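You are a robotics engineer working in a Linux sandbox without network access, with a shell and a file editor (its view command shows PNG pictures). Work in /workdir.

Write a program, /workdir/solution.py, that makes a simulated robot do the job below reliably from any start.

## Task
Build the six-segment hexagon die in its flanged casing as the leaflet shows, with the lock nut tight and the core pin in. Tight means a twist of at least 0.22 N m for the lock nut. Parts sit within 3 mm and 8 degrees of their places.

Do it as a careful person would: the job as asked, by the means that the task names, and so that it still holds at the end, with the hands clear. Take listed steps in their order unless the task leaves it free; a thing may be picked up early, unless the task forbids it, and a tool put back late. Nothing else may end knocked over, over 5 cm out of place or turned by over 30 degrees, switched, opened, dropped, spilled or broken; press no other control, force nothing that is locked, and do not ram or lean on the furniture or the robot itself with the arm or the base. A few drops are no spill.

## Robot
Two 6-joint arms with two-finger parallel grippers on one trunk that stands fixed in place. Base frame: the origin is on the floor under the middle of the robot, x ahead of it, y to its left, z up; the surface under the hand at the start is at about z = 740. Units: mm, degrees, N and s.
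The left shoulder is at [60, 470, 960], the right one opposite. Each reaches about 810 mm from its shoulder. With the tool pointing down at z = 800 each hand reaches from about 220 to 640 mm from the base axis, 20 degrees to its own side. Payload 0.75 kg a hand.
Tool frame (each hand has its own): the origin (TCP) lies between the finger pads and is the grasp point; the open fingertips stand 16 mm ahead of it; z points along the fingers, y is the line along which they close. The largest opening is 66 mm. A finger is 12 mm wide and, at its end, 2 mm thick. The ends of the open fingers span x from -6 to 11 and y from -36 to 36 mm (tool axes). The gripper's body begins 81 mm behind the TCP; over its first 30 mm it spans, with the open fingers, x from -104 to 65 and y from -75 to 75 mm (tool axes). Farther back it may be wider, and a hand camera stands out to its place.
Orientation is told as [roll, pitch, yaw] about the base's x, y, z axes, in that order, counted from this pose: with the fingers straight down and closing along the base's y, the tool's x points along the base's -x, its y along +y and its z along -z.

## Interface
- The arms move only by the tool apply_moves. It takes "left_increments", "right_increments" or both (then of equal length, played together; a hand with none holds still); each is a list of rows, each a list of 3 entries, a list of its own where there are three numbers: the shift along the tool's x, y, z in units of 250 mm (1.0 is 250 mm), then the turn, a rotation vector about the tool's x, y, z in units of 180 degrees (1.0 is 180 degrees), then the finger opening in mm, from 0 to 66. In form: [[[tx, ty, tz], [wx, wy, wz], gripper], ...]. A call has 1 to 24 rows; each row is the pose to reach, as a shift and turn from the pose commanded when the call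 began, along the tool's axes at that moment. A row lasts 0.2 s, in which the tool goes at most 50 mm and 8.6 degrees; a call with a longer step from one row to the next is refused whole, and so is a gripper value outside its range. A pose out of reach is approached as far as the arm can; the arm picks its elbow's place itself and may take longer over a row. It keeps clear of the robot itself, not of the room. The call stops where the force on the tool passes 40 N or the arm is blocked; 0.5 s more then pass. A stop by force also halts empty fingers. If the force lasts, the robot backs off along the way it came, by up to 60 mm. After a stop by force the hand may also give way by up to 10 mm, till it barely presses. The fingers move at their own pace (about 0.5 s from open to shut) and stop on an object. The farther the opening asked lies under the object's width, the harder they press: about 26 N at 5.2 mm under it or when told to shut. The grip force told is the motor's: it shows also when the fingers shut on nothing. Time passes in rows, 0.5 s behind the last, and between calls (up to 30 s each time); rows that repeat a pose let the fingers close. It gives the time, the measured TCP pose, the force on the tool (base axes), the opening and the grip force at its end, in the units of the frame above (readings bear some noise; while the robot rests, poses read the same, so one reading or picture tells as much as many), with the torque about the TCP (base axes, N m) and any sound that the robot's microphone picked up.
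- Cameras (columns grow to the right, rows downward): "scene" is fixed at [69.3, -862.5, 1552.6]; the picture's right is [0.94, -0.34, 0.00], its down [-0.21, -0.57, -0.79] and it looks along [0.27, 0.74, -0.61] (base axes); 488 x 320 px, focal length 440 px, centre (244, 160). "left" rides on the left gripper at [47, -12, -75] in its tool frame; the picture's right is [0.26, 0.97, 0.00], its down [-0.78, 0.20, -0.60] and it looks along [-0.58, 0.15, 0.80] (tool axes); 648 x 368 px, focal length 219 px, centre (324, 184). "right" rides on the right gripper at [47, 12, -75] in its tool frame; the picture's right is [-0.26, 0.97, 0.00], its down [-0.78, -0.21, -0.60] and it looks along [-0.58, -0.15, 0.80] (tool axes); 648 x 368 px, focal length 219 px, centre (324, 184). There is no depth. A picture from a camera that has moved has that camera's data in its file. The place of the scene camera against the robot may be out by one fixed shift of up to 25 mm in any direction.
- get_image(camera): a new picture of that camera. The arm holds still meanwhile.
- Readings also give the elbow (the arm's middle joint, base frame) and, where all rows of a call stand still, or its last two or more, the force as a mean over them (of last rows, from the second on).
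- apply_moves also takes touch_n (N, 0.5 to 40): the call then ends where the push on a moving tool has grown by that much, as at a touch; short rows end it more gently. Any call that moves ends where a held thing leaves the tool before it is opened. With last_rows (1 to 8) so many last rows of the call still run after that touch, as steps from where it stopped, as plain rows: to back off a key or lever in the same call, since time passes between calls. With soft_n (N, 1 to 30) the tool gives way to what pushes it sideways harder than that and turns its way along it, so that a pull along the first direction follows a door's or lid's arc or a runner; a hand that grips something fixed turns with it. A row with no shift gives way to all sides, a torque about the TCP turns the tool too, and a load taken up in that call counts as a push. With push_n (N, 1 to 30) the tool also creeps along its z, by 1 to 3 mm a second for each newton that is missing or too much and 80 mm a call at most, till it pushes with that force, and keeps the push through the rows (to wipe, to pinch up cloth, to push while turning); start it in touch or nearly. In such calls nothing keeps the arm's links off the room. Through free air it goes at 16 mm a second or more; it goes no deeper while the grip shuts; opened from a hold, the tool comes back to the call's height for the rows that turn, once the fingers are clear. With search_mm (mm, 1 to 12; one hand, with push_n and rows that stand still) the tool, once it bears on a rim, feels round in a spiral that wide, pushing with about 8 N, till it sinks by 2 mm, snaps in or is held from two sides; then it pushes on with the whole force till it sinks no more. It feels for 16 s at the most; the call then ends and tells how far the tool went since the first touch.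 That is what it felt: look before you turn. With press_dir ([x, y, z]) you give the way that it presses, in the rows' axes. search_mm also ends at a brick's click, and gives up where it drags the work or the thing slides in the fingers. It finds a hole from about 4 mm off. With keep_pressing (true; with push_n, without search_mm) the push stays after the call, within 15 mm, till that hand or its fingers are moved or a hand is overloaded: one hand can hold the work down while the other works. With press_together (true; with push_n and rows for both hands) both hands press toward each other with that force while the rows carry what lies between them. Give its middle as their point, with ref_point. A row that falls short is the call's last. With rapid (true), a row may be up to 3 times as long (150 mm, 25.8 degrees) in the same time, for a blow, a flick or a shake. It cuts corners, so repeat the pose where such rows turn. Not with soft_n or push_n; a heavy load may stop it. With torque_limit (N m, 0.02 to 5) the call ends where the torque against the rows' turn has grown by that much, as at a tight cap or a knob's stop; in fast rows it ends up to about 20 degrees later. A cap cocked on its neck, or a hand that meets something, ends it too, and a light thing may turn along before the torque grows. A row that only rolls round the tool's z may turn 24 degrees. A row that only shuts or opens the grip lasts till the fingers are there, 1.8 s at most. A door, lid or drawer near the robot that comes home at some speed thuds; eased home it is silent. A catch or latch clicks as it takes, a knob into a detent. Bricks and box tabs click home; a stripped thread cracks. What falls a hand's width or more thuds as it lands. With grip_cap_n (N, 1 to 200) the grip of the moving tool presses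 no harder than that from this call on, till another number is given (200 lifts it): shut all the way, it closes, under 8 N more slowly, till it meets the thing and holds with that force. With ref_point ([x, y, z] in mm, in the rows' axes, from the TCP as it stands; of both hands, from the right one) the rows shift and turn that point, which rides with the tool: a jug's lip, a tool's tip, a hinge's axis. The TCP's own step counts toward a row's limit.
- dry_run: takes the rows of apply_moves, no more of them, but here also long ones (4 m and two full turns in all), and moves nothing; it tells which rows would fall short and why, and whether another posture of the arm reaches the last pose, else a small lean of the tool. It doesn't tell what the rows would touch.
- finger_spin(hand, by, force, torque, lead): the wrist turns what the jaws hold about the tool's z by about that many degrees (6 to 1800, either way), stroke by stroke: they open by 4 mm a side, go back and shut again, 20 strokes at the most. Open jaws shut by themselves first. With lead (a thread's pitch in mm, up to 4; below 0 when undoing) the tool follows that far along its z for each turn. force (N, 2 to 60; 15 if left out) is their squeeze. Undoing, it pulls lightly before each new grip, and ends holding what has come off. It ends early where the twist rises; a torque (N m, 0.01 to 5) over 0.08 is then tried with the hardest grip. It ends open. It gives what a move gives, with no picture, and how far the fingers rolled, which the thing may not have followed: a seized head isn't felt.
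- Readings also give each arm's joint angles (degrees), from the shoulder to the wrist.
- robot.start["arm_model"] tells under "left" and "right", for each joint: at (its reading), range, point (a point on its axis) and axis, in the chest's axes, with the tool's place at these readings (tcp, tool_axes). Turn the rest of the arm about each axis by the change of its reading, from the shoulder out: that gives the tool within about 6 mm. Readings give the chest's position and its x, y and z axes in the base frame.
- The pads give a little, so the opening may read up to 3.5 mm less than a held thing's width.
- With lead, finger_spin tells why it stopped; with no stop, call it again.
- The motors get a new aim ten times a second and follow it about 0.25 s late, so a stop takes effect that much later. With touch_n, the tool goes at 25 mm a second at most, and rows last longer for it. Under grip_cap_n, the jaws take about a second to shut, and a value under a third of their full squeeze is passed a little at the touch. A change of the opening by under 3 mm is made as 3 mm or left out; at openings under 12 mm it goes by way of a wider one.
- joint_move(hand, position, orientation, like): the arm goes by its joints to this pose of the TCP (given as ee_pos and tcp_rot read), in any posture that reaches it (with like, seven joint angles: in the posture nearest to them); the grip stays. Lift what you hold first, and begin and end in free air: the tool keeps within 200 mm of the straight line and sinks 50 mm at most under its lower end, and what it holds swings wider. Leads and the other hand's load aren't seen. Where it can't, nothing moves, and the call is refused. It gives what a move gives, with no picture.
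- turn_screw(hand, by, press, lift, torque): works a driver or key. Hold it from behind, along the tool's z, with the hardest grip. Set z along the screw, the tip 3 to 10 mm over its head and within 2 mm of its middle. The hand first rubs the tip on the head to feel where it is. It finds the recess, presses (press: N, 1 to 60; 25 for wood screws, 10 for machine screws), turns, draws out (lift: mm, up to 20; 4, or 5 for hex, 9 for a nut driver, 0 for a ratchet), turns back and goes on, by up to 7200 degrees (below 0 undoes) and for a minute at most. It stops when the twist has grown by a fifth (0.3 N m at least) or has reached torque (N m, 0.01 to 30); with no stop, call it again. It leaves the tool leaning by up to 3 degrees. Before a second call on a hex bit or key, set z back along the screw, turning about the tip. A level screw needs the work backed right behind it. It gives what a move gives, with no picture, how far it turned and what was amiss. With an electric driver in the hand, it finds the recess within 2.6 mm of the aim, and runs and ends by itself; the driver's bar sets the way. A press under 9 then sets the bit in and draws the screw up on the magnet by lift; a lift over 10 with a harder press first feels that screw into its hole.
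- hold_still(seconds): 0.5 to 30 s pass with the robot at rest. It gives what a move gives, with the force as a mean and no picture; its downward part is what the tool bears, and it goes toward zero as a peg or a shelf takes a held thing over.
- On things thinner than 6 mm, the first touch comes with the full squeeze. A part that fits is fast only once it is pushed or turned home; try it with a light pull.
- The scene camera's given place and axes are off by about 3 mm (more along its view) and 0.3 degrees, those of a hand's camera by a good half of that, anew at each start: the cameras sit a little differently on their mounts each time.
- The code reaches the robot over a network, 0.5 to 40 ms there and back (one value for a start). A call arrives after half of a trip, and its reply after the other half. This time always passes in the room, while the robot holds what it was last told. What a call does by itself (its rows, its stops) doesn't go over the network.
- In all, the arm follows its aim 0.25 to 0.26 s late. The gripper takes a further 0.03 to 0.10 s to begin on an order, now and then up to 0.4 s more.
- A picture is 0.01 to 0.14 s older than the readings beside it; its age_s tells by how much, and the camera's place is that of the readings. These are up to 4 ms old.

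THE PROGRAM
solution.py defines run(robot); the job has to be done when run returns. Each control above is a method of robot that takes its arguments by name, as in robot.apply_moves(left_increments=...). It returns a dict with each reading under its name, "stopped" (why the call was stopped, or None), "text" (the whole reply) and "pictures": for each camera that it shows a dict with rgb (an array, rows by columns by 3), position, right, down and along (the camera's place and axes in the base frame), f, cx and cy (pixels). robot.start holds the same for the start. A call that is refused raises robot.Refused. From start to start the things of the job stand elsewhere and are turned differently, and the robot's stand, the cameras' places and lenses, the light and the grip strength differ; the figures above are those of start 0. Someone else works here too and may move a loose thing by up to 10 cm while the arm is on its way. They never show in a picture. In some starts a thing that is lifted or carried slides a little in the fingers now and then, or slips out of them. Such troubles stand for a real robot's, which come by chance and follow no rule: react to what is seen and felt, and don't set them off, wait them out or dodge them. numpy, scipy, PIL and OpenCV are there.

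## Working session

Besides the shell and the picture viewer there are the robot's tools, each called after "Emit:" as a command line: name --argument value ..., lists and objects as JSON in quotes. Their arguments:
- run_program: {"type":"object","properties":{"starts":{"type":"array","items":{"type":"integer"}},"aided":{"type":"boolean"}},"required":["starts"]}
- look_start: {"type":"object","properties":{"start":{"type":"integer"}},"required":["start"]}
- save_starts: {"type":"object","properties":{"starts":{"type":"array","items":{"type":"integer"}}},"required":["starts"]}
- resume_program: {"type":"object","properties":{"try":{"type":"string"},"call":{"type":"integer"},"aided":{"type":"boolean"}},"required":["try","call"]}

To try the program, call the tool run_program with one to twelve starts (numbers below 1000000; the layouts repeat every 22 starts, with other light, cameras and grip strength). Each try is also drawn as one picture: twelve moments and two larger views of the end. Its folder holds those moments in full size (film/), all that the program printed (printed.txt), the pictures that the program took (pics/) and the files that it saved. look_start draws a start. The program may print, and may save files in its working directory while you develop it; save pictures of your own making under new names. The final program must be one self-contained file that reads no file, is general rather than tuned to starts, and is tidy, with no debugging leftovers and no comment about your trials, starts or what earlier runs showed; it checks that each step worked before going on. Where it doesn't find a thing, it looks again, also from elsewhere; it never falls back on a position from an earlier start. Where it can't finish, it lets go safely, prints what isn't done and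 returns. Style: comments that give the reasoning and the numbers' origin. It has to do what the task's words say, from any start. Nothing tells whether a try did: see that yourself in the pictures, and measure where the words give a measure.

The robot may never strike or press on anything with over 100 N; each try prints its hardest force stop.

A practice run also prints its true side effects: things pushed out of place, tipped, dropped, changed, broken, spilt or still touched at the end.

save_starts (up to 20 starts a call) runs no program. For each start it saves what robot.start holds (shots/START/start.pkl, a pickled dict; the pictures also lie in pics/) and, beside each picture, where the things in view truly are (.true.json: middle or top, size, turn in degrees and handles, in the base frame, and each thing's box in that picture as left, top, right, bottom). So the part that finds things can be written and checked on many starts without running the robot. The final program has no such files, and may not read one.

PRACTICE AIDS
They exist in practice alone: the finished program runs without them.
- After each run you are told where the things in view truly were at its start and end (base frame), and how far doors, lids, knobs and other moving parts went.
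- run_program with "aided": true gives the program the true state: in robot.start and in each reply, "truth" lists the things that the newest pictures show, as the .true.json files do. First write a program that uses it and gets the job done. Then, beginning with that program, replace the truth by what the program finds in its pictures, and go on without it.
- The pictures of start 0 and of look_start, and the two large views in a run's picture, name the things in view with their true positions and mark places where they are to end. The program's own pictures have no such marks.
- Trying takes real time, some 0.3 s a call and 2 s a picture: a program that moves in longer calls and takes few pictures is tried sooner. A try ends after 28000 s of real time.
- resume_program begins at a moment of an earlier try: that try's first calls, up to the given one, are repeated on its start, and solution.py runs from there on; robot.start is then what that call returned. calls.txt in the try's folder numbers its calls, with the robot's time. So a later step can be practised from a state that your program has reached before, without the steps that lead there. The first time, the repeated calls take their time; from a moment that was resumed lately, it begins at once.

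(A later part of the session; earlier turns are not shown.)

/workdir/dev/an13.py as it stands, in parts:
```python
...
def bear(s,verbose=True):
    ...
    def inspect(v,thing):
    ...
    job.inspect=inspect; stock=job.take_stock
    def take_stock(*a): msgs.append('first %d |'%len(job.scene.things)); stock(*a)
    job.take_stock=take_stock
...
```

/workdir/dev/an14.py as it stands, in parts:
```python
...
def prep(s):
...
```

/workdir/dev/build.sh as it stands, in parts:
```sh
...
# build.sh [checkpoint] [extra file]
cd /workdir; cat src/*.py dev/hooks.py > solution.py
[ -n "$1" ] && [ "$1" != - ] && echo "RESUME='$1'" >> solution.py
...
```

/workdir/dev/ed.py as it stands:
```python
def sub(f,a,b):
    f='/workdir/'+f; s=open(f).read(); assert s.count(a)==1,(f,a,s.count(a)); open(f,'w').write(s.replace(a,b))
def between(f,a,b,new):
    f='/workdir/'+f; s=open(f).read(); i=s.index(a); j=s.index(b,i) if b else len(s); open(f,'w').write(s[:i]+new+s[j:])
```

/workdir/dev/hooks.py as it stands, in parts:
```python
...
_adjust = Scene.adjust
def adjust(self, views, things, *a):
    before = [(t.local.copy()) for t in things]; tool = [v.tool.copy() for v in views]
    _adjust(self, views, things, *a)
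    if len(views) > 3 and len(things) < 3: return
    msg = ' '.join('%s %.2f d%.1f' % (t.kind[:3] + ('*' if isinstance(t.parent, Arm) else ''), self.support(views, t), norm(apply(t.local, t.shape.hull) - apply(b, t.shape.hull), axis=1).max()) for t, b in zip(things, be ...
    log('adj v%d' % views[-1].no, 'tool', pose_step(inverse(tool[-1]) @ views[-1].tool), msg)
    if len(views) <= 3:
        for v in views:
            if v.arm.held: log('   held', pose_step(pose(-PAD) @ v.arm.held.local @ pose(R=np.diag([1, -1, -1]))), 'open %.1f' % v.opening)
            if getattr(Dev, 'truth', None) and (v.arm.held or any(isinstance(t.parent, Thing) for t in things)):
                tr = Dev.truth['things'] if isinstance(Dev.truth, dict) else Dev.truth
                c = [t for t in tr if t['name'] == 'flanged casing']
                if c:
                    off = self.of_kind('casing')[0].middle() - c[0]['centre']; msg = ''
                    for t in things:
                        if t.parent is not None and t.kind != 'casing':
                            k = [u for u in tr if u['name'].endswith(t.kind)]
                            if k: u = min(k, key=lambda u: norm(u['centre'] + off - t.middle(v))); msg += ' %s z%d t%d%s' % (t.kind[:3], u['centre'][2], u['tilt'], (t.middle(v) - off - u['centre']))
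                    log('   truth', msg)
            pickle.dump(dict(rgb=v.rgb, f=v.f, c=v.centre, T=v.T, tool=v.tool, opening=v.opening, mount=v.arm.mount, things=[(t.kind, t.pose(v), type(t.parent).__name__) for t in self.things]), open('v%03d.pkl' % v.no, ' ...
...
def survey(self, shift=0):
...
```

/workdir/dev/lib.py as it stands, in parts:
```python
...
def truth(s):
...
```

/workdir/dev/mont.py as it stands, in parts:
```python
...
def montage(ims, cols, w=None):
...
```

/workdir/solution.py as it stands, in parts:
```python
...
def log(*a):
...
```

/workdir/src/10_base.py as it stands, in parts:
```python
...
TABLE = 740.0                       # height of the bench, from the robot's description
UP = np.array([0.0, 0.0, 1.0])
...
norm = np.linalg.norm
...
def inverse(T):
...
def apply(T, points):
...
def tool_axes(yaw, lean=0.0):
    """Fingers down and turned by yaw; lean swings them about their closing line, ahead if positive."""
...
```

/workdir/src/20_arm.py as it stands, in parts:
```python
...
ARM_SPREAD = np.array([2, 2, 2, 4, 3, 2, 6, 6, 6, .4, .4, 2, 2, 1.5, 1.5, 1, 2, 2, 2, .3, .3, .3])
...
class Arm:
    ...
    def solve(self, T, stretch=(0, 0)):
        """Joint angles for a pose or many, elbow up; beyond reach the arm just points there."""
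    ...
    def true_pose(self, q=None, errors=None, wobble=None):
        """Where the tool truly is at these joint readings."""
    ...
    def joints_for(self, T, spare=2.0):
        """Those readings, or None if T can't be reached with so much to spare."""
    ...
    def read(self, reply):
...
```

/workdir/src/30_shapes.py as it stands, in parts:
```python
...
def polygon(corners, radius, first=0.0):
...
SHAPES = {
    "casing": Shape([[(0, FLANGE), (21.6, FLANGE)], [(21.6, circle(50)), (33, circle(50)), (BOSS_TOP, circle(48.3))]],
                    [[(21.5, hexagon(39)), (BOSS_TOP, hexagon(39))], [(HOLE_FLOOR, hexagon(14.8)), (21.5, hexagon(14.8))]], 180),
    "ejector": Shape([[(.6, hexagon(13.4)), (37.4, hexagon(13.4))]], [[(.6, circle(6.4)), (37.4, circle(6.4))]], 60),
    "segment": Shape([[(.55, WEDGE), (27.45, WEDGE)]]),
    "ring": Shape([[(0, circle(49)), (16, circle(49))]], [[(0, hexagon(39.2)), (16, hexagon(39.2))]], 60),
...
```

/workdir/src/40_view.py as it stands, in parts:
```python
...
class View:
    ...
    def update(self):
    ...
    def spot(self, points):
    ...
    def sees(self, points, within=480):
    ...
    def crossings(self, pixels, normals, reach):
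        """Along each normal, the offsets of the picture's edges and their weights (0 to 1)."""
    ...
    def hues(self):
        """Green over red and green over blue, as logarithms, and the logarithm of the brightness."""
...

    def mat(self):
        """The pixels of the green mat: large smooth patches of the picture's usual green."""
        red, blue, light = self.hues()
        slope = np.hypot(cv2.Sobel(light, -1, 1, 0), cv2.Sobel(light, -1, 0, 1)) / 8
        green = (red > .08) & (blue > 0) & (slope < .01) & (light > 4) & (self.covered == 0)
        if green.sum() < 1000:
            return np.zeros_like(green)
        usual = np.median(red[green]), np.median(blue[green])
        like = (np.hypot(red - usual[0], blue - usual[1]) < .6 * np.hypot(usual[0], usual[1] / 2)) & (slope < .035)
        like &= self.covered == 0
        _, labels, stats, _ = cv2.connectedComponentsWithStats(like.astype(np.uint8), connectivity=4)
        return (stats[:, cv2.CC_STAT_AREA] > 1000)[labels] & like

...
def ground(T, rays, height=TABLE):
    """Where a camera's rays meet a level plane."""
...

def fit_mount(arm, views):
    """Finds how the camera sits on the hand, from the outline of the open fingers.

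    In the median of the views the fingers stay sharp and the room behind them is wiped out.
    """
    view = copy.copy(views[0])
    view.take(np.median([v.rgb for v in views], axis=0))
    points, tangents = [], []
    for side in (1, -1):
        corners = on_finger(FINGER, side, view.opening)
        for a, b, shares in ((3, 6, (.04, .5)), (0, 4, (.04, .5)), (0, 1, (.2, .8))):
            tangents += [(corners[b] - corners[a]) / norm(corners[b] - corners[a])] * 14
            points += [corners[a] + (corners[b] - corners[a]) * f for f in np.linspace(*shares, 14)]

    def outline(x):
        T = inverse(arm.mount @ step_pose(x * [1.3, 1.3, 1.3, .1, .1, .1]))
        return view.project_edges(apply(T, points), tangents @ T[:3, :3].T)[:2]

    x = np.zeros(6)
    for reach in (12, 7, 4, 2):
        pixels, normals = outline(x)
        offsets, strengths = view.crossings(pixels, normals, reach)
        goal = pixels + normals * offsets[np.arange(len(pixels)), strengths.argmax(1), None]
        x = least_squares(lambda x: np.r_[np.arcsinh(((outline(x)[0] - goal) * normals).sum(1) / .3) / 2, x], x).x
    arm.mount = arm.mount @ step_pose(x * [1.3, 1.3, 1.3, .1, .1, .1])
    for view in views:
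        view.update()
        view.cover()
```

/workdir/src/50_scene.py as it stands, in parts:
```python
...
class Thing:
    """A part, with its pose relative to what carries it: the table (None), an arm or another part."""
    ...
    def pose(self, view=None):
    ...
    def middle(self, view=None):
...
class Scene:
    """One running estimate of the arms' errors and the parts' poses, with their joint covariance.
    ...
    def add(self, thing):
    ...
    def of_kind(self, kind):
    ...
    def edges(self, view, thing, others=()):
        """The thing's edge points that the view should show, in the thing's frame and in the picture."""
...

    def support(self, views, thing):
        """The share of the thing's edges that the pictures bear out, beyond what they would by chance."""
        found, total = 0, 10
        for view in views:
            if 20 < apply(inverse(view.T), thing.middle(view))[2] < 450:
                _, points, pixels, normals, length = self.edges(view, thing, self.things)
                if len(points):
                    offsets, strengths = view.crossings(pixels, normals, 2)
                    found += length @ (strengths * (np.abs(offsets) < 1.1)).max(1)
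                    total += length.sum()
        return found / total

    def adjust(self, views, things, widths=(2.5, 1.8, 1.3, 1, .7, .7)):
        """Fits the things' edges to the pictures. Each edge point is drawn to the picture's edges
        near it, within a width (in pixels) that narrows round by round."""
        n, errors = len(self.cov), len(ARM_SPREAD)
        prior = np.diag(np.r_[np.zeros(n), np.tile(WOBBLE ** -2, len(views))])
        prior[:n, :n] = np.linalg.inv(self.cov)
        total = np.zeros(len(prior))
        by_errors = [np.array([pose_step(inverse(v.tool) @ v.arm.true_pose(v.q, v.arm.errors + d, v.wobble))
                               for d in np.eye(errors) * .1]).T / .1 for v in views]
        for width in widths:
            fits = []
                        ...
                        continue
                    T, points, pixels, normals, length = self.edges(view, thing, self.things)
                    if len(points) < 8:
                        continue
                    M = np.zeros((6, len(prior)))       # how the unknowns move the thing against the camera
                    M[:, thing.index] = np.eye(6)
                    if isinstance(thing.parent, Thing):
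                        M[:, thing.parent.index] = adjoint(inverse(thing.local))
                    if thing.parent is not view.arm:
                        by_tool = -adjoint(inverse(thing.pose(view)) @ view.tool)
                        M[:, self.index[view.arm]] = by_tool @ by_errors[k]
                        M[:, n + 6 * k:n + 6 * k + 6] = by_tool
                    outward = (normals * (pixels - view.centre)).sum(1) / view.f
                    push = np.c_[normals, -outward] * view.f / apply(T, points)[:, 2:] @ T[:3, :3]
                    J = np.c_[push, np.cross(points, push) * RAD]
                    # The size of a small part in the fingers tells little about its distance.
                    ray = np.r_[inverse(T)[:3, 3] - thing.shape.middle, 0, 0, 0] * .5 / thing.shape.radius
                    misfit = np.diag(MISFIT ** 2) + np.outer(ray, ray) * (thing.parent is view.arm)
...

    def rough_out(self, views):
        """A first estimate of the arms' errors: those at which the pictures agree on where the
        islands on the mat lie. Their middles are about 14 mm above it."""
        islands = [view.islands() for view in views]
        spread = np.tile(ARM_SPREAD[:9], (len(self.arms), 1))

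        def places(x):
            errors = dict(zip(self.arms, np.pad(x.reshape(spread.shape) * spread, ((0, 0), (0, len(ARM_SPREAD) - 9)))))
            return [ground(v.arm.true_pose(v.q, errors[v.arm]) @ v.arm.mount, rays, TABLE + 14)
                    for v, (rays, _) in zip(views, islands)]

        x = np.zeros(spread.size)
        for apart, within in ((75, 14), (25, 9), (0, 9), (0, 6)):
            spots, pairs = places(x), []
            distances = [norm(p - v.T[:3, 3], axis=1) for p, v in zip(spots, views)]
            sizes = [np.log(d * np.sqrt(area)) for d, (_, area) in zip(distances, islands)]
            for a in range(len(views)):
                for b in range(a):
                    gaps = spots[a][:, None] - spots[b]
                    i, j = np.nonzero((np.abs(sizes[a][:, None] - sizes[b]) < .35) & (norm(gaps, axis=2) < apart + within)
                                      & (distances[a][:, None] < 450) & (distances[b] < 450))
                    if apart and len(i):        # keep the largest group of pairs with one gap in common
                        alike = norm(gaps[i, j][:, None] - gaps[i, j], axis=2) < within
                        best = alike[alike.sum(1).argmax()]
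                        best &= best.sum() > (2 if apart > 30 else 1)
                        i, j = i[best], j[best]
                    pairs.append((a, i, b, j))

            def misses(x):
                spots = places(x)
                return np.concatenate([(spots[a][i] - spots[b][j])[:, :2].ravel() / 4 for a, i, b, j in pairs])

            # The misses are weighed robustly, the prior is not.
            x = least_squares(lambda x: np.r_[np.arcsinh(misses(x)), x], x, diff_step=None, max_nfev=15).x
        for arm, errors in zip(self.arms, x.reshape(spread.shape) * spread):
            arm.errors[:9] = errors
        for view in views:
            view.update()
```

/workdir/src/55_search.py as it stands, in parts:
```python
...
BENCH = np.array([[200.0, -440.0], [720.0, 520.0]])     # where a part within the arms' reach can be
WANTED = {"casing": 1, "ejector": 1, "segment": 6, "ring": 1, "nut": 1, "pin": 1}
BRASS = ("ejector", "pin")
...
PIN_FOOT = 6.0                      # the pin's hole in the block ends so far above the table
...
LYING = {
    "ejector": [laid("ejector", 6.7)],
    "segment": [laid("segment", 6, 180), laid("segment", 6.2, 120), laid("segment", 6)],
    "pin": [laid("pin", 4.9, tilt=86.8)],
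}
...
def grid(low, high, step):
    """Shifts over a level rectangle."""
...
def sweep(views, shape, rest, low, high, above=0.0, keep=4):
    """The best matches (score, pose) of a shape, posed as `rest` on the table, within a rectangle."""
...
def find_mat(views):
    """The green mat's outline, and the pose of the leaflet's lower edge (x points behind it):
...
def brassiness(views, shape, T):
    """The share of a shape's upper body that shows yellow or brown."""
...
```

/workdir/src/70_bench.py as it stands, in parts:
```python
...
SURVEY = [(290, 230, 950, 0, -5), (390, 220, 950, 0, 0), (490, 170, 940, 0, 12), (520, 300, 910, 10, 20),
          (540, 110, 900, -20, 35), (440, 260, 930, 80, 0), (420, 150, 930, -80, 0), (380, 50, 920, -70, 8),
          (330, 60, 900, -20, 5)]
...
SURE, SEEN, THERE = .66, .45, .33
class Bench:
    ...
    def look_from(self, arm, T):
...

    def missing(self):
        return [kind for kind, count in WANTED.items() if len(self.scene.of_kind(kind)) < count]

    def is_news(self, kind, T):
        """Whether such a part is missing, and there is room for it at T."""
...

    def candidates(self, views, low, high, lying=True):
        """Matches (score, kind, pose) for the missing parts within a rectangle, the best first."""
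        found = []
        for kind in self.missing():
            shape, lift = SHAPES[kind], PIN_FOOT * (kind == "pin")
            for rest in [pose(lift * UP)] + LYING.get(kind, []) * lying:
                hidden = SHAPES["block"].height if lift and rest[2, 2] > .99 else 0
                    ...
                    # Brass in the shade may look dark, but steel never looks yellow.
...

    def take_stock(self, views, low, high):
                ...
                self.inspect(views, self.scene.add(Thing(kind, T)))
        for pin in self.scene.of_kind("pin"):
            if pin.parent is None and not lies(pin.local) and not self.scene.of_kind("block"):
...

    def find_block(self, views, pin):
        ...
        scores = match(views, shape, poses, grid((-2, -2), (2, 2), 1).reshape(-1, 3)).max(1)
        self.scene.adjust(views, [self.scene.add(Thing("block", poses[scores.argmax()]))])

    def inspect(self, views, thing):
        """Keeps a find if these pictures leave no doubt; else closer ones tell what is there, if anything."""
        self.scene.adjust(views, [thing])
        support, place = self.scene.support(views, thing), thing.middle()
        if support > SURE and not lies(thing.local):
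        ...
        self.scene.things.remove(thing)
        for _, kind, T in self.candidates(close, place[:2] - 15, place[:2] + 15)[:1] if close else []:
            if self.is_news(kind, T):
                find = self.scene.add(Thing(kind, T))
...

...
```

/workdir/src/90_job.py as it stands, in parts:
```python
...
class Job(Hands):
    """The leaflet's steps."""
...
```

View /workdir/v/a.png

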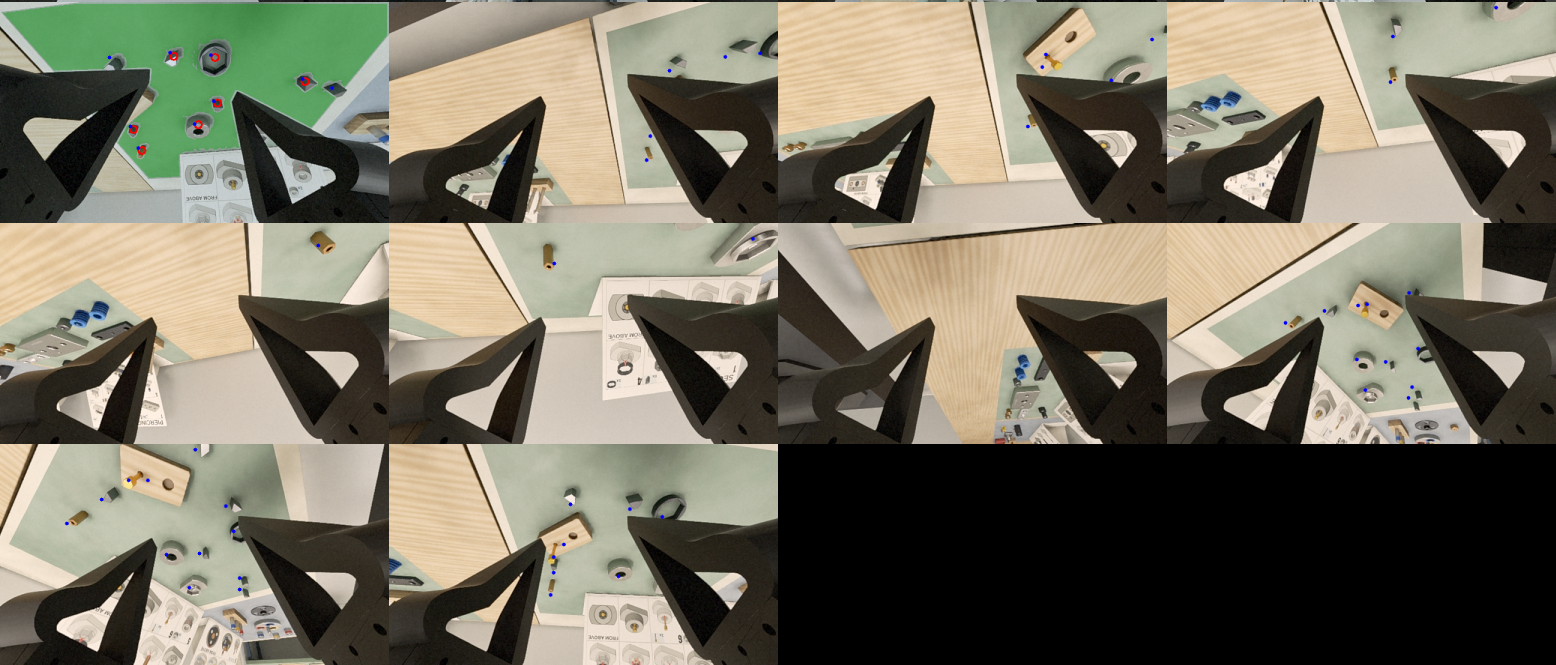

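```bash
cd /workdir && cat > /tmp/a.py <<'EOF'
import sys; sys.argv=['x']; __name__='x'
exec(open('/workdir/dev/an14.py').read())
for s in (0,1,2,3,4,5,6,7,8,9,10,12,13,15,16,17,19):
    R,arms,views=survey(s)
    spots=grid((300,-80),(560,250),4).reshape(-1,3)+TABLE*UP
    out=''
    for a in arms:
        H=[];L=[]
        for v in views:
            if v.arm is not a: continue
            k=v.sees(spots)
            if k.sum()<300: continue
            h=np.stack(v.hues(),-1)[v.spot(spots[k])]; m=np.median(h,0); H.append(np.r_[m,np.median(np.abs(h-m),0)])
        H=np.array(H); out+=' %s n%d hue %.3f %.3f light %.2f sdv %.3f %.3f %.2f mad %.3f %.3f |'%(a.name[0],len(H),*H[:,:3].mean(0),*H[:,:3].std(0),*H[:,3:5].mean(0))
    print(s,out)
EOF
OMP_NUM_THREADS=1 python3 /tmp/a.py | cut -c1-400
```

```text
0  l n7 hue 0.087 0.122 light 5.15 sdv 0.002 0.001 0.04 mad 0.007 0.006 | r n6 hue 0.089 0.128 light 5.06 sdv 0.003 0.003 0.05 mad 0.009 0.008 |
1  l n7 hue 0.085 0.157 light 5.07 sdv 0.032 0.016 0.07 mad 0.013 0.009 | r n6 hue 0.080 0.176 light 5.04 sdv 0.004 0.002 0.04 mad 0.009 0.007 |
2  l n7 hue 0.068 0.191 light 4.97 sdv 0.002 0.001 0.06 mad 0.006 0.008 | r n6 hue 0.113 0.189 light 4.87 sdv 0.003 0.002 0.04 mad 0.009 0.010 |
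3  l n7 hue 0.084 0.143 light 4.99 sdv 0.002 0.002 0.05 mad 0.007 0.008 | r n6 hue 0.134 0.092 light 5.01 sdv 0.002 0.002 0.05 mad 0.007 0.008 |
4  l n7 hue 0.115 0.126 light 4.72 sdv 0.003 0.002 0.06 mad 0.007 0.006 | r n6 hue 0.094 0.140 light 5.00 sdv 0.002 0.002 0.04 mad 0.009 0.009 |
5  l n7 hue 0.106 0.107 light 5.18 sdv 0.002 0.003 0.04 mad 0.007 0.009 | r n6 hue 0.092 0.100 light 5.12 sdv 0.002 0.003 0.04 mad 0.008 0.012 |
6  l n7 hue 0.093 0.066 light 5.19 sdv 0.003 0.002 0.05 mad 0.007 0.006 | r n6 hue 0.090 0.090 light 5.17 sdv 0.004 0.002 0.03 mad 0.013 0.011 |
7  l n7 hue 0.087 0.111 light 5.31 sdv 0.002 0.001 0.04 mad 0.006 0.007 | r n6 hue 0.063 0.105 light 5.10 sdv 0.002 0.006 0.05 mad 0.007 0.010 |
8  l n7 hue 0.172 0.064 light 5.10 sdv 0.003 0.001 0.06 mad 0.008 0.006 | r n6 hue 0.116 0.125 light 5.01 sdv 0.002 0.001 0.04 mad 0.009 0.008 |
9  l n7 hue 0.090 0.129 light 5.10 sdv 0.002 0.001 0.05 mad 0.007 0.005 | r n6 hue 0.077 0.139 light 5.02 sdv 0.003 0.003 0.06 mad 0.008 0.009 |
10  l n7 hue 0.088 0.131 light 5.14 sdv 0.001 0.003 0.04 mad 0.008 0.010 | r n6 hue 0.086 0.114 light 5.18 sdv 0.003 0.003 0.03 mad 0.012 0.013 |
12  l n7 hue 0.088 0.092 light 4.91 sdv 0.025 0.060 0.05 mad 0.026 0.020 | r n6 hue 0.152 0.118 light 4.88 sdv 0.003 0.003 0.09 mad 0.011 0.008 |
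13  l n7 hue 0.075 0.173 light 5.11 sdv 0.004 0.003 0.04 mad 0.010 0.008 | r n6 hue 0.109 0.171 light 5.14 sdv 0.003 0.003 0.04 mad 0.008 0.006 |
15  l n7 hue 0.150 0.095 light 4.98 sdv 0.003 0.003 0.04 mad 0.012 0.008 | r n6 hue 0.146 0.102 light 4.95 sdv 0.052 0.032 0.08 mad 0.032 0.019 |
16  l n7 hue 0.195 0.056 light 5.16 sdv 0.002 0.003 0.04 mad 0.009 0.010 | r n6 hue 0.092 0.125 light 5.20 sdv 0.002 0.009 0.06 mad 0.011 0.013 |
17  l n7 hue 0.166 0.076 light 4.92 sdv 0.003 0.003 0.05 mad 0.011 0.011 | r n6 hue 0.028 0.170 light 5.06 sdv 0.003 0.005 0.02 mad 0.012 0.015 |
19  l n7 hue 0.059 0.104 light 5.09 sdv 0.001 0.002 0.07 mad 0.007 0.007 | r n6 hue 0.045 0.117 light 5.28 sdv 0.002 0.003 0.04 mad 0.006 0.006 |
```

```bash
cd /workdir && cp -r src src_bak2 && cat > /tmp/e.py <<'EOF'
exec(open('/workdir/dev/ed.py').read())
between('src/40_view.py','    def mat(self):','        like &= self.covered','''    def mat(self):
        """The pixels of the green mat: large smooth patches of its hue, which lies 0.15 from grey."""
        red, blue, light = self.hues()
        slope = np.hypot(cv2.Sobel(light, -1, 1, 0), cv2.Sobel(light, -1, 0, 1)) / 8
        like = (np.hypot(red - self.arm.green[0], blue - self.arm.green[1]) < .06) & (slope < .035) & (light > 4)
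''')
sub('src/40_view.py','''def fit_mount(arm, views):''','''def fit_green(arm, views):
    """Each camera has its own colour cast. The mat's hue is the usual one in the middle of the bench."""
    spots = grid((280, -80), (540, 240), 4).reshape(-1, 3) + TABLE * UP
    hues = np.concatenate([np.dstack(view.hues()[:2])[view.spot(spots[view.sees(spots)])] for view in views])
    arm.green = np.median(hues, axis=0)


def fit_mount(arm, views):''')
between('src/50_scene.py','    def rough_out(self, views):',None,'''    def rough_out(self, views):
        """A first estimate of the arms' errors: those at which the pictures agree best on where the
        islands on the mat lie, whose middles are about 14 mm above it. Gives those places.

        Which island is which is not known, so the fit is started from many guesses."""
        islands = [view.islands() for view in views]
        spread = np.kron(np.eye(len(self.arms)), np.diag(ARM_SPREAD)[:, :9])

        def places(x):
            errors = spread @ x
            return np.concatenate([ground(v.arm.true_pose(v.q, errors[self.index[v.arm]]) @ v.arm.mount, rays, TABLE + 14)
                                   for v, (rays, _) in zip(views, islands)])

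        unit = np.eye(spread.shape[1])
        spots = places(0 * unit[0])
        shifts = np.stack([places(x) - spots for x in unit], -1)
        owner = np.repeat(np.arange(len(views)), [len(rays) for rays, _ in islands])
        distance = norm(spots - np.array([view.T[:3, 3] for view in views])[owner], axis=1)
        size = distance * np.sqrt(np.concatenate([area for _, area in islands]))
        size[(size < 14) | (distance > 450)] = np.nan
        a, b = np.nonzero((owner[:, None] < owner) & (np.abs(np.log(size[:, None] / size)) < .35)
                          & (norm(spots[:, None] - spots, axis=2) < 90))
        gaps, J = spots[a] - spots[b], shifts[a] - shifts[b]
        x = np.random.default_rng(0).normal(size=(100, len(unit)))
        for width in (14, 14, 10, 10, 7, 7, 5, 5, 4, 4):
            fit = np.exp(-.5 * ((gaps + np.tensordot(x, J, (1, 2))) ** 2).sum(2) / width ** 2)
            H = np.tensordot(fit, J.transpose(0, 2, 1) @ J, 1) + unit * width ** 2
            x = -np.linalg.solve(H, (fit @ np.einsum("pi,pik->pk", gaps, J))[..., None])[..., 0]
        best = (fit.sum(1) - .25 * (x * x).sum(1)).argmax()
        for arm in self.arms:
            arm.errors = (spread @ x[best])[self.index[arm]]
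        for view in views:
            view.update()
        spots, agreed = places(x[best]), []
        for i in a[np.argsort(-fit[best])][:(fit[best] > .1).sum()]:
            agreed += [spots[i]] * all(norm(spots[i] - spot) > 20 for spot in agreed)
        return agreed
''')
EOF
python3 /tmp/e.py && cat > /tmp/a.py <<'EOF'
import sys; sys.argv=['x']; __name__='x'
exec(open('/workdir/dev/an14.py').read())
for s in (0,1,2,3,4,5,6,7,8,9,10,12,13,15,16,17,19):
    job,views,tr=prep(s)
    for a in job.arms: fit_green(a,[v for v in views if v.arm is a])
    t=time.time(); sp=job.scene.rough_out(views); t=time.time()-t
    P=np.array([c for k,c,_,_ in tr if k!='pin']); res=[]
    for a in job.arms:
        E=[]
        for v in views:
            if v.arm is a:
                p=ground(v.T,v.islands()[0],TABLE+14); p=p[norm(p-v.T[:3,3],axis=1)<450]
                for q in p:
                    d=(q-P)[:,:2]; d=d[norm(d,axis=1).argmin()]
                    if norm(d)<30: E.append(d)
        E=np.array(E); res.append('n%d %s sd %.1f'%(len(E),np.median(E,0).round(),np.median(norm(E-np.median(E,0),axis=1))))
    print(s,'%.1fs'%t,len(sp),*res)
EOF
OMP_NUM_THREADS=1 python3 /tmp/a.py | cut -c1-400
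```

```text
0 0.2s 8 n25 [-12.00  -1.00] sd 3.0 n19 [-11.00   2.00] sd 2.4
1 0.2s 7 n17 [-0.00 -0.00] sd 1.8 n12 [-1.00  1.00] sd 2.8
2 0.2s 9 n21 [ 1.00  4.00] sd 1.6 n20 [ 1.00  3.00] sd 1.8
3 0.2s 8 n26 [-8.00  6.00] sd 2.4 n16 [-7.00  4.00] sd 4.5
4 0.2s 10 n30 [-7.00 -2.00] sd 1.9 n19 [-9.00 -1.00] sd 2.1
5 0.1s 8 n19 [ 1.00 -3.00] sd 2.0 n13 [ 2.00 -2.00] sd 1.8
6 0.2s 6 n15 [ 4.00  5.00] sd 2.9 n16 [ 3.00  6.00] sd 3.6
7 0.2s 9 n17 [ 0.00  6.00] sd 2.5 n19 [ 1.00  6.00] sd 2.7
8 0.2s 8 n25 [ 6.00 -0.00] sd 2.1 n18 [ 5.00  0.00] sd 1.9
9 0.2s 7 n14 [-6.00 -1.00] sd 1.4 n18 [-7.00 -0.00] sd 1.0
10 0.2s 6 n24 [-11.00   5.00] sd 3.5 n13 [-8.00  5.00] sd 2.9
12 0.2s 9 n16 [-5.00  5.00] sd 2.0 n20 [-4.00  5.00] sd 1.7
13 0.2s 9 n15 [ 2.00 -3.00] sd 2.3 n22 [ 1.00 -1.00] sd 3.3
15 0.2s 7 n15 [-4.00 -1.00] sd 3.0 n13 [-5.00 -0.00] sd 2.7
16 0.2s 8 n24 [-11.00   4.00] sd 2.3 n18 [-11.00   2.00] sd 3.2
17 0.2s 9 n27 [-1.00  1.00] sd 2.8 n19 [ 2.00  3.00] sd 3.5
19 0.2s 11 n19 [-7.00  7.00] sd 1.9 n33 [-4.00  8.00] sd 2.7
```

```bash
cd /workdir && cat > /tmp/e.py <<'EOF'
exec(open('/workdir/dev/ed.py').read())
between('src/50_scene.py','    def support(self, views, thing):','    def adjust(','''    def support(self, views, thing):
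        """The share of the thing's edges that the pictures bear out. Each picture counts with the
        direction in which that share is least, so that a line on the bench does not pass for a part."""
        found, total, ways = 0, 10, polygon(12, 1)[:6].T
        for view in views:
            if 20 < apply(inverse(view.T), thing.middle(view))[2] < 450:
                _, points, pixels, normals, length = self.edges(view, thing, self.things)
                if len(points):
                    offsets, strengths = view.crossings(pixels, normals, 2)
                    shown, weights = (strengths * (np.abs(offsets) < 1.1)).max(1), length * (normals @ ways).T ** 2
                    found += length.sum() * (weights @ shown / (weights.sum(1) + 1e-9)).min()
                    total += length.sum()
        return found / total

''')
between('src/70_bench.py','        for arm in self.arms:\n            fit_mount(','    def missing(self):','''        for arm in self.arms:
            fit_mount(arm, [view for view in views if view.arm is arm])
            fit_green(arm, [view for view in views if view.arm is arm])
        spots = self.scene.rough_out(views)
        self.mat, self.leaflet = find_mat(views)
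        # The parts that stand free settle the arms' errors. The rest are then easier to see.
        for _ in range(2):
            self.scene = Scene(self.arms)
            finds = [find for spot in spots for find in self.candidates(views, spot[:2] - 12, spot[:2] + 12, False, 1)]
            for score, kind, T in sorted(finds, key=lambda find: -find[0]):
                if score > .2 and self.is_news(kind, T):
                    self.scene.add(Thing(kind, T))
            self.scene.adjust(views, self.scene.things, (3, 2.5, 2, 1.6, 1.3, 1, .7, .7))
        self.scene.things = [thing for thing in self.scene.things if self.scene.support(views, thing) > SURE]
        self.mat, self.leaflet = find_mat(views)
        self.take_stock(views, *BENCH)

''')
between('src/70_bench.py','    def candidates(self','        for pin in self.scene.of_kind("pin"):','''    def candidates(self, views, low, high, lying, keep=6):
        """Matches (score, kind, pose) for the missing parts, standing or lying, within a rectangle."""
        found = []
        for kind in self.missing():
            shape, lift = SHAPES[kind], PIN_FOOT * (kind == "pin")
            for rest in LYING.get(kind, []) if lying else [pose(lift * UP)]:
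                hidden = SHAPES["block"].height if lift and not lying else 0
                for score, T in sweep(views, shape, rest, low, high, hidden, keep + WANTED[kind] * (keep > 1)):
                    # Brass in the shade may look dark, but steel never looks yellow.
                    brass = brassiness(views, shape, T) > .4
                    found.append((score - .08 * (brass != (kind in BRASS)) * (1 + brass), kind, T))
        return found

    def take_stock(self, views, low, high):
        """Looks into the likeliest matches for the missing parts; most parts stand, so those come first."""
        finds = []
        for lying, least in ((False, .3), (True, .17)):
            finds = sorted(finds + self.candidates(views, low, high, lying), key=lambda find: -find[0])
            for score, kind, T in [find for find in finds if self.is_news(*find[1:])][:12]:
                if score > least and self.is_news(kind, T):
                    self.inspect(views, self.scene.add(Thing(kind, T)))
''')
sub('src/70_bench.py','''        for _, kind, T in self.candidates(close, place[:2] - 15, place[:2] + 15)[:1] if close else []:
''','''        finds = [find for lying in (False, True) for find in self.candidates(close, place[:2] - 15, place[:2] + 15, lying, 1)]
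        for _, kind, T in sorted(finds, key=lambda find: -find[0])[:1]:
''')
EOF
python3 /tmp/e.py; sed -i "s/msgs.append('first %d |'%len(job.scene.things))/msgs.append('first %d %.0fs [%s] |'%(len(job.scene.things),time.time()-t0,' '.join('%s%.2f'%(t.kind[0],job.scene.support(views,t)) for t in job.scene.things)))/" dev/an13.py
export OMP_NUM_THREADS=1; (timeout 500 python3 dev/an13.py 15 12 0 2 4 6 8 10 13 > /tmp/o1 2>&1 &) ; timeout 500 python3 dev/an13.py 17 19 1 3 5 7 9 16 > /tmp/o2 2>&1; sleep 20; cat /tmp/o1 /tmp/o2 | cut -c1-420
```

```text
15 40s first 6 9s [s0.86 s0.85 s0.80 s0.72 s0.80 c0.73] | nut+0.83 rin+0.84 pin+0.73 eje+0.87 seg+0.83   sup 0.66 0.79 leaf (642,120) 7
12 17s first 8 11s [r0.80 s0.81 s0.82 s0.81 s0.77 s0.75 c0.68 s0.71] | nut+0.79 eje+0.75 pin+0.67  UNKNOWN [('block', [570.0, -300.0, 753.0])] sup 0.62 0.70 leaf (682,-156) 13
0 25s first 8 8s [r0.78 s0.79 s0.77 e0.71 s0.76 s0.80 s0.71 s0.75] | nut+0.84 pin+0.68 cas+0.69   sup 0.47 0.70 leaf (622,8) -2
2 24s first 9 10s [r0.79 n0.73 s0.83 s0.80 s0.75 s0.76 e0.77 c0.66 s0.75] | seg!(648,88)0.80 pin+0.70  UNKNOWN [('segment', [648.0, 88.0, 754.0])] sup 0.65 0.76 leaf (686,36) 1
4 12s first 10 10s [r0.83 n0.72 s0.80 s0.84 e0.75 s0.80 s0.73 s0.76 s0.79 c0.69] | pin+0.70  UNKNOWN [('block', [634.0, -88.0, 753.0])] sup 0.66 0.72 leaf (690,84) 2
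6 69s first 6 7s [n0.81 s0.80 s0.80 s0.80 s0.79 s0.70] | rin+0.80 pin+0.69 seg+0.81 cas+0.67 ejeL+0.79c   sup 0.61 0.67 leaf (638,8) -3
8 27s first 7 9s [r0.75 s0.77 s0.75 s0.71 s0.77 s0.73 s0.73] | nut+0.79 pin+0.67 cas+0.65c eje+0.73   sup 0.56 0.64 leaf (662,92) -2
10 38s first 5 8s [n0.76 s0.86 s0.80 s0.71 s0.67] | rin+0.73 cas+0.63c seg+0.81 eje+0.64c seg+0.68 pin+0.65c  UNKNOWN [('block', [646.0, -39.0, 753.0])] sup 0.53 0.65 leaf (710,44) 7
13 42s first 7 10s [s0.77 r0.68 s0.79 s0.70 e0.70 s0.73 s0.68] | nut+0.65c pin+0.67 cas+0.62c seg+0.66   sup 0.27 0.51 leaf (630,0) 2
17 21s first 9 12s [s0.84 s0.84 n0.68 s0.80 s0.81 s0.75 e0.69 s0.74 c0.68] | rin+0.82 pin+0.70   sup 0.65 0.76 leaf (662,188) 3
19 15s first 10 13s [n0.80 r0.69 s0.76 s0.73 s0.79 s0.71 s0.72 e0.69 s0.73 c0.69] | pin+0.72   sup 0.67 0.71 leaf (714,-40) 9
1 92s first 5 8s [n0.81 s0.76 s0.84 s0.81 s0.70] | pin+0.66 cas+0.67 seg+0.63c eje+0.64c rin+0.75 segL!(449,-367)0.20 segL!(412,475)0.31c segL!(425,-368)0.14 segL!(492,-368)0.25 segL!(399,478)0.27 segL!(249,-362)0.10 segL!(269,-362)0.09 segL!(327,-362)0.08 segL!(390,379)0.42c MISSING ['segment']  sup 0.46 0.66 leaf (646,-8) 3
3 25s first 7 10s [r0.78 n0.68 s0.77 s0.76 s0.82 e0.66 c0.69] | seg+0.79 pin+0.69 seg+0.80 seg+0.74   sup 0.65 0.72 leaf (690,120) 10
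5 24s first 8 9s [n0.82 r0.84 s0.88 s0.86 s0.82 s0.84 s0.77 c0.72] | pin+0.67 seg+0.83 eje+0.78  UNKNOWN [('block', [636.0, -101.0, 753.0])] sup 0.72 0.80 leaf (682,192) 2
7 22s first 8 10s [n0.80 r0.75 s0.79 s0.76 s0.71 c0.68 e0.66 s0.69] | pin+0.66c seg+0.75 seg+0.77   sup 0.58 0.68 leaf (698,20) 9
9 36s first 7 8s [r0.79 n0.67 s0.75 s0.81 s0.69 s0.73 s0.75] | pin+0.64c seg+0.72 cas+0.65c eje+0.68   sup 0.57 0.65 leaf (674,-28) 0
16 45s first 6 9s [n0.78 s0.87 s0.79 e0.71 s0.83 s0.82] | rin+0.88 seg+0.85 pin+0.70 seg+0.80 cas+0.71   sup 0.66 0.79 leaf (742,60) 10
```

```bash
cd /workdir && cat > /tmp/e.py <<'EOF'
exec(open('/workdir/dev/ed.py').read())
sub('src/50_scene.py','''    def adjust(self, views, things, widths=(2.5, 1.8, 1.3, 1, .7, .7)):
        """Fits the things' edges to the pictures. Each edge point is drawn to the picture's edges
        near it, within a width (in pixels) that narrows round by round."""''','''    def adjust(self, views, things, widths=(2.5, 1.8, 1.3, 1, .7, .7), fresh=True):
        """Fits the things' edges to the pictures. Each edge point is drawn to the picture's edges
        near it, within a width (in pixels) that narrows round by round. Only `fresh` pictures
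        tell about the arms too; others have done so before."""''')
sub('src/50_scene.py','if thing.parent is not view.arm:\n                        by_tool','if fresh and thing.parent is not view.arm:\n                        by_tool')
sub('src/70_bench.py','poses[scores.argmax()]))])','poses[scores.argmax()]))], fresh=False)')
sub('src/70_bench.py','self.scene.adjust(views, [thing])\n        support','self.scene.adjust(views, [thing], fresh=False)\n        support')
sub('dev/hooks.py','def adjust(self, views, things, *a):','def adjust(self, views, things, *a, **kw):')
sub('dev/hooks.py','_adjust(self, views, things, *a)','_adjust(self, views, things, *a, **kw)')
EOF
python3 /tmp/e.py; cat > /tmp/a.py <<'EOF'
import sys; sys.argv=['x']; __name__='x'
exec(open('/workdir/dev/an13.py').read())
for s in (12,4,10,5,2,1): print(s,[(k[:3],c[:2].round().tolist()) for k,c,_,_ in truth(s) if k in ('block','pin') or s in (1,2) and k=='segment'])
Job.take_stock=lambda *a:None
job,views,tr=bear(1)
print([(t.kind,t.middle().round()) for t in job.scene.things])
pickle.dump((job.mat,job.leaflet),open('/tmp/m.pkl','wb'))
ims=[]
for k,c,_,_ in tr:
    if k=='segment' and min(norm(t.middle()-c) for t in job.scene.things)>15:
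        for v in views:
            if v.sees(c,600):
                r,cc=v.spot(c); im=cv2.getRectSubPix(v.rgb[:,:,::-1].copy(),(70,70),(float(cc),float(r))); im=cv2.resize(im,None,fx=2.5,fy=2.5); cv2.putText(im,'%d,%d d%d'%(c[0],c[1],norm(c-v.T[:3,3])),(2,12),0,.45,(0,0,255)); ims.append(im)
cv2.imwrite('v/a.png',montage(ims,8))
EOF
OMP_NUM_THREADS=1 python3 /tmp/a.py | cut -c1-400
```

```text
12 [('pin', [573.0, -320.0])]
4 [('pin', [631.0, -103.0])]
10 [('pin', [646.0, -62.0])]
5 [('pin', [631.0, -116.0])]
2 [('seg', [353.0, 124.0]), ('seg', [454.0, 192.0]), ('seg', [429.0, 82.0]), ('seg', [530.0, 163.0]), ('seg', [434.0, -11.0]), ('pin', [611.0, -87.0]), ('blo', [611.0, -66.0])]
1 [('seg', [386.0, -155.0]), ('seg', [270.0, 152.0]), ('seg', [381.0, 140.0]), ('seg', [473.0, 167.0]), ('seg', [616.0, -126.0]), ('seg', [395.0, 93.0]), ('pin', [490.0, -199.0]), ('blo', [491.0, -178.0])]
1 9s first 5 8s [n0.81 s0.76 s0.83 s0.81 s0.70] | MISSING ['casing', 'ejector', 'segment', 'ring', 'pin']  sup 0.70 0.81 leaf (646,-8) 3
[('nut', array([ 418.00,    6.00,  755.00])), ('segment', array([ 396.00,   93.00,  754.00])), ('segment', array([ 382.00,  140.00,  754.00])), ('segment', array([ 475.00,  167.00,  754.00])), ('segment', array([ 388.00, -159.00,  754.00]))]
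```

View /workdir/v/a.png

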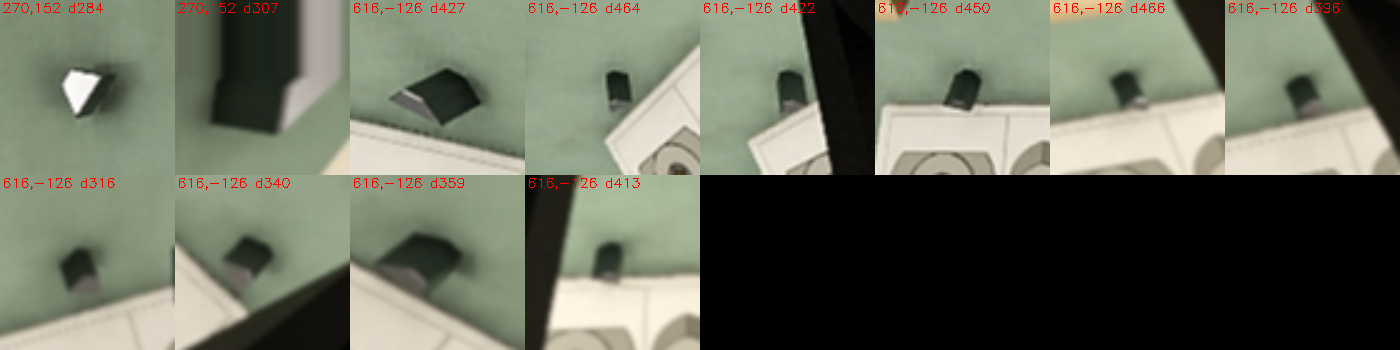

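```bash
cd /workdir && cat > dev/an15.py <<'EOF'
exec(open('/workdir/dev/lib.py').read())
R,arms,views=survey(1)
for a in arms: fit_mount(a,[v for v in views if v.arm is a])
P=np.array([c for s in range(22) for k,c,_,_ in truth(s) if k in WANTED]); print(P.min(0),P.max(0),np.percentile(P,[2,98],axis=0))
spots=grid((220,-400),(700,500),20).reshape(-1,3)+(TABLE+14)*UP
dens=np.exp(-.5*(norm(spots[:,None,:2]-P[:,:2],axis=2)/45)**2).sum(1); W=np.minimum(dens/3,1)+.05
def cover(arm,p):
    x,y,z,yaw,lean=p; T=pose([x,arm.side*y,z],tool_axes(arm.side*yaw,lean))
    if arm.joints_for(T,25) is None: return None
    v=copy.copy([v for v in views if v.arm is arm][0]); v.T=T@arm.mount
    d=norm(spots-v.T[:3,3],axis=1); ok=v.sees(spots,450)
    for o in ([12,0,-14],[-12,0,-14],[0,12,14],[0,-12,14]): ok&=v.sees(spots+o,470)
    return ok*np.minimum(1,(270/d)**2)
def score(C):
    l,r=C[:len(C)//2].sum(0),C[len(C)//2:].sum(0); return W@(1-np.exp(-(l+r)/1.6))+.25*W@((1-np.exp(-l))*(1-np.exp(-r)))
def draw(C):
    m=C.sum(0).reshape(25,46); k=W.reshape(25,46)
    for row,w in zip(m[::-2],k[::-2]): print(''.join(str(min(int(c+.5),9)) if u>.3 else '.' for c,u in zip(row[::-1],w[::-1])))
S=[[list(p) for p in SURVEY] for a in arms]; C=np.array([cover(a,p) for a,s in zip(arms,S) for p in s]); print(score(C)); draw(C)
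rng=np.random.default_rng(0); best=score(C)
for it in range(14000):
    i=rng.integers(18); a=arms[i//9]; p=np.array(S[i//9][i%9],float)
    q=p+np.round(rng.normal(size=5)*[3,4,1,2,1]*(3 if it%4==0 else 1))*[10,10,10,10,5]
    q=np.clip(q,[230,-20,900,-90,-10],[500,400,960,90,25]); o=SURVEY[i%9]
    if abs(q[3]-o[3])>30 or q[0]+1.5*q[4]>520: continue
    c=cover(a,q)
    if c is None: continue
    D=C.copy(); D[i]=c; s=score(D)
    if s>best or p[0]+1.5*p[4]>520: best=s; C=D; S[i//9][i%9]=list(q)
print(best); draw(C)
for s in S: print([tuple(int(x) for x in p) for p in s])
EOF
OMP_NUM_THREADS=1 python3 dev/an15.py
```

```text
[ 259.00 -341.00  747.00] [ 647.00  456.00  779.00] [[ 273.40 -269.40  748.00]
 [ 631.00  305.00  779.00]]
781.99452020329
..................22222121112222232...........
..........34333444543332222233445444333.......
........11244544566644444344444666544554211...
.......2233345454555554333444555554445443322..
......22333444434444445544455444544334343332..
..222333233435544545655544455565454455334333..
.22321223344445333334566666665434333444443332.
.1112213333444444433556777766553354444433333..
.1111112233444435444466455555644444344443322..
......11123344423333433455543343333244443211..
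......11122222222234443455543443322222222211..
.......112222222111222211211222211122222221...
..............2100011111000111110001122.......
906.2560153938321
..................43422231122222222...........
..........12223333444333333344433222222.......
........22222333336565567675666433233333222...
.......2233444444556766787878765545443333322..
......12223445666756777778889765755444433221..
..222113434556665766556887678655564434442221..
.22332333455665676545556778866556444444333211.
.2333333344555454455676876676777454343333232..
.1113333646555557766776877765765665444433221..
......12334555567776654677556655555655444433..
......12233344555556644666555445455554444332..
.......123323355555555655666544445544543211...
..............2222344444544443322222221.......
[(300, 140, 910, -20, -10), (430, 320, 900, -30, -10), (430, 240, 900, -30, -10), (390, 200, 900, 10, -10), (440, -20, 900, -50, 25), (500, 150, 900, 80, -10), (470, -20, 900, -80, 25), (330, -20, 900, -90, 0), (290, -20, 900, -10, -10)]
[(430, 180, 900, 10, -10), (360, 200, 910, 10, -10), (470, -20, 920, -30, 25), (300, 0, 910, -20, -10), (460, -20, 900, -50, 25), (500, 130, 900, 70, -10), (320, 10, 900, -80, -10), (350, -20, 900, -90, 3), (300, 10, 900, -10, -10)]
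```

```bash
cd /workdir && python3 - <<'EOF'
s=open('dev/an15.py').read()
i=s.index('for it in range(14000)')
s=s[:i]+'''S=[list(p) for p in SURVEY]; best=0
for it in range(8000):
    i=rng.integers(9); p=np.array(S[i],float); o=SURVEY[i]
    q=p+np.round(rng.normal(size=5)*[3,4,1,2,1]*(3 if it%4==0 else 1))*[10,10,10,10,5]
    q=np.clip(q,[230,0,900,o[3]-20,o[4]-10],[510,400,960,min(o[3]+20,80),o[4]+10]); q[3]=max(q[3],-85)
    c=[cover(a,q) for a in arms]
    if c[0] is None or c[1] is None: continue
    D=C.copy(); D[i],D[i+9]=c; s=score(D)
    if s>best or p[0]>510: best=s; C=D; S[i]=list(q)
print(best); draw(C); print([tuple(int(x) for x in p) for p in S])
'''
open('/tmp/a.py','w').write(s)
EOF
OMP_NUM_THREADS=1 python3 /tmp/a.py | tail -15
```

```text
889.4824777808307
..................33222221222333322...........
..........22232223333344333443333322232.......
........22223333334545555655544543333332222...
.......2323334445555666667666665454444333222..
......22234345555565556777776655655554444322..
..122222233455565676665556565666765655543322..
.11222334444556664555656787656555466664444343.
.0012223344343356655765676765675566533444433..
.1111233343345666555556667666455546665443433..
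......23344455555555565677656654555555444433..
......22333445544444446577756444444455443332..
.......223333344455556557775565555444333332...
..............2223333332454333333332111.......
[(320, 20, 910, -20, -15), (410, 160, 910, 10, -10), (430, 170, 910, 10, 2), (450, 120, 900, 10, 30), (440, 0, 900, -40, 45), (510, 140, 910, 60, -10), (310, 0, 900, -85, -10), (280, 320, 900, -85, -2), (280, 0, 900, -30, -5)]
```

```bash
cd /workdir && cat > /tmp/e.py <<'EOF'
exec(open('/workdir/dev/ed.py').read())
between('src/70_bench.py','# The postures differ a lot','TALLEST =','''# Together they show each spot of the bench about five times, and the postures differ a lot,
# since that is what shows the arm's errors.
SURVEY = [(280, 320, 905, -80, 0), (420, 260, 930, 0, 5), (500, 150, 910, 60, -8), (410, 160, 910, 10, -10),
          (450, 120, 900, 5, 28), (435, 10, 900, -40, 42), (310, 10, 900, -85, -5), (280, 10, 900, -25, -5),
          (290, 150, 920, 0, -12)]
''')
between('src/70_bench.py','    def survey(self','    def get_bearings','''    def survey(self, shift=0):
        poses = [(arm, pose([x - shift, arm.side * (y + shift), z], tool_axes(arm.side * (yaw + shift), lean)))
                 for arm in self.arms for x, y, z, yaw, lean in SURVEY]
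        return [self.look_from(arm, T) for arm, T in poses if arm.joints_for(T, 10) is not None]

''')
EOF
python3 /tmp/e.py; python3 - <<'EOF'
s=open('/workdir/dev/an15.py').read()
open('/tmp/a.py','w').write(s[:s.index('rng=')])
EOF
OMP_NUM_THREADS=1 python3 /tmp/a.py | tail -14
export OMP_NUM_THREADS=1; (timeout 500 python3 dev/an13.py 13 10 8 > /tmp/o1 2>&1 &) ; timeout 500 python3 dev/an13.py 1 9 > /tmp/o2 2>&1; sleep 5; cat /tmp/o1 /tmp/o2 | cut -c1-420
```

```text
867.74107262914
..................22222211122322222...........
..........22222233334322222223433332222.......
........22222333333455534344455443334322222...
.......3333233443456666555556665534443334333..
......22344445544455465667666645554555444432..
..122222343556655567676444455667655566554432..
.11223333445666676664454565454566676666544433.
.1112223343433465665654554554555665653343442..
.1112233343335555545444545454445455555323433..
......22223444555555354445444544555554443222..
......22334445544444435677764344444455434322..
.......233334444444555457775445554444433433...
..............3222222312555123322222232.......
13 52s first 7 12s [s0.77 r0.68 s0.79 e0.70 s0.70 s0.73 s0.67] | nut+0.47c pin+0.66 seg+0.66c cas+0.43c   sup 0.43 0.69 leaf (630,0) 2
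1 49s first 5 9s [n0.81 s0.76 s0.83 s0.81 s0.70] | pin+0.57c cas+0.60c seg+0.58c eje+0.56c rin+0.47c seg+0.41c   sup 0.41 0.61 leaf (646,-8) 3
9 44s first 7 9s [r0.80 n0.67 s0.81 s0.75 s0.69 s0.73 s0.74] | pin+0.61c seg+0.72 cas+0.54c eje+0.69   sup 0.54 0.72 leaf (674,-28) 0
```

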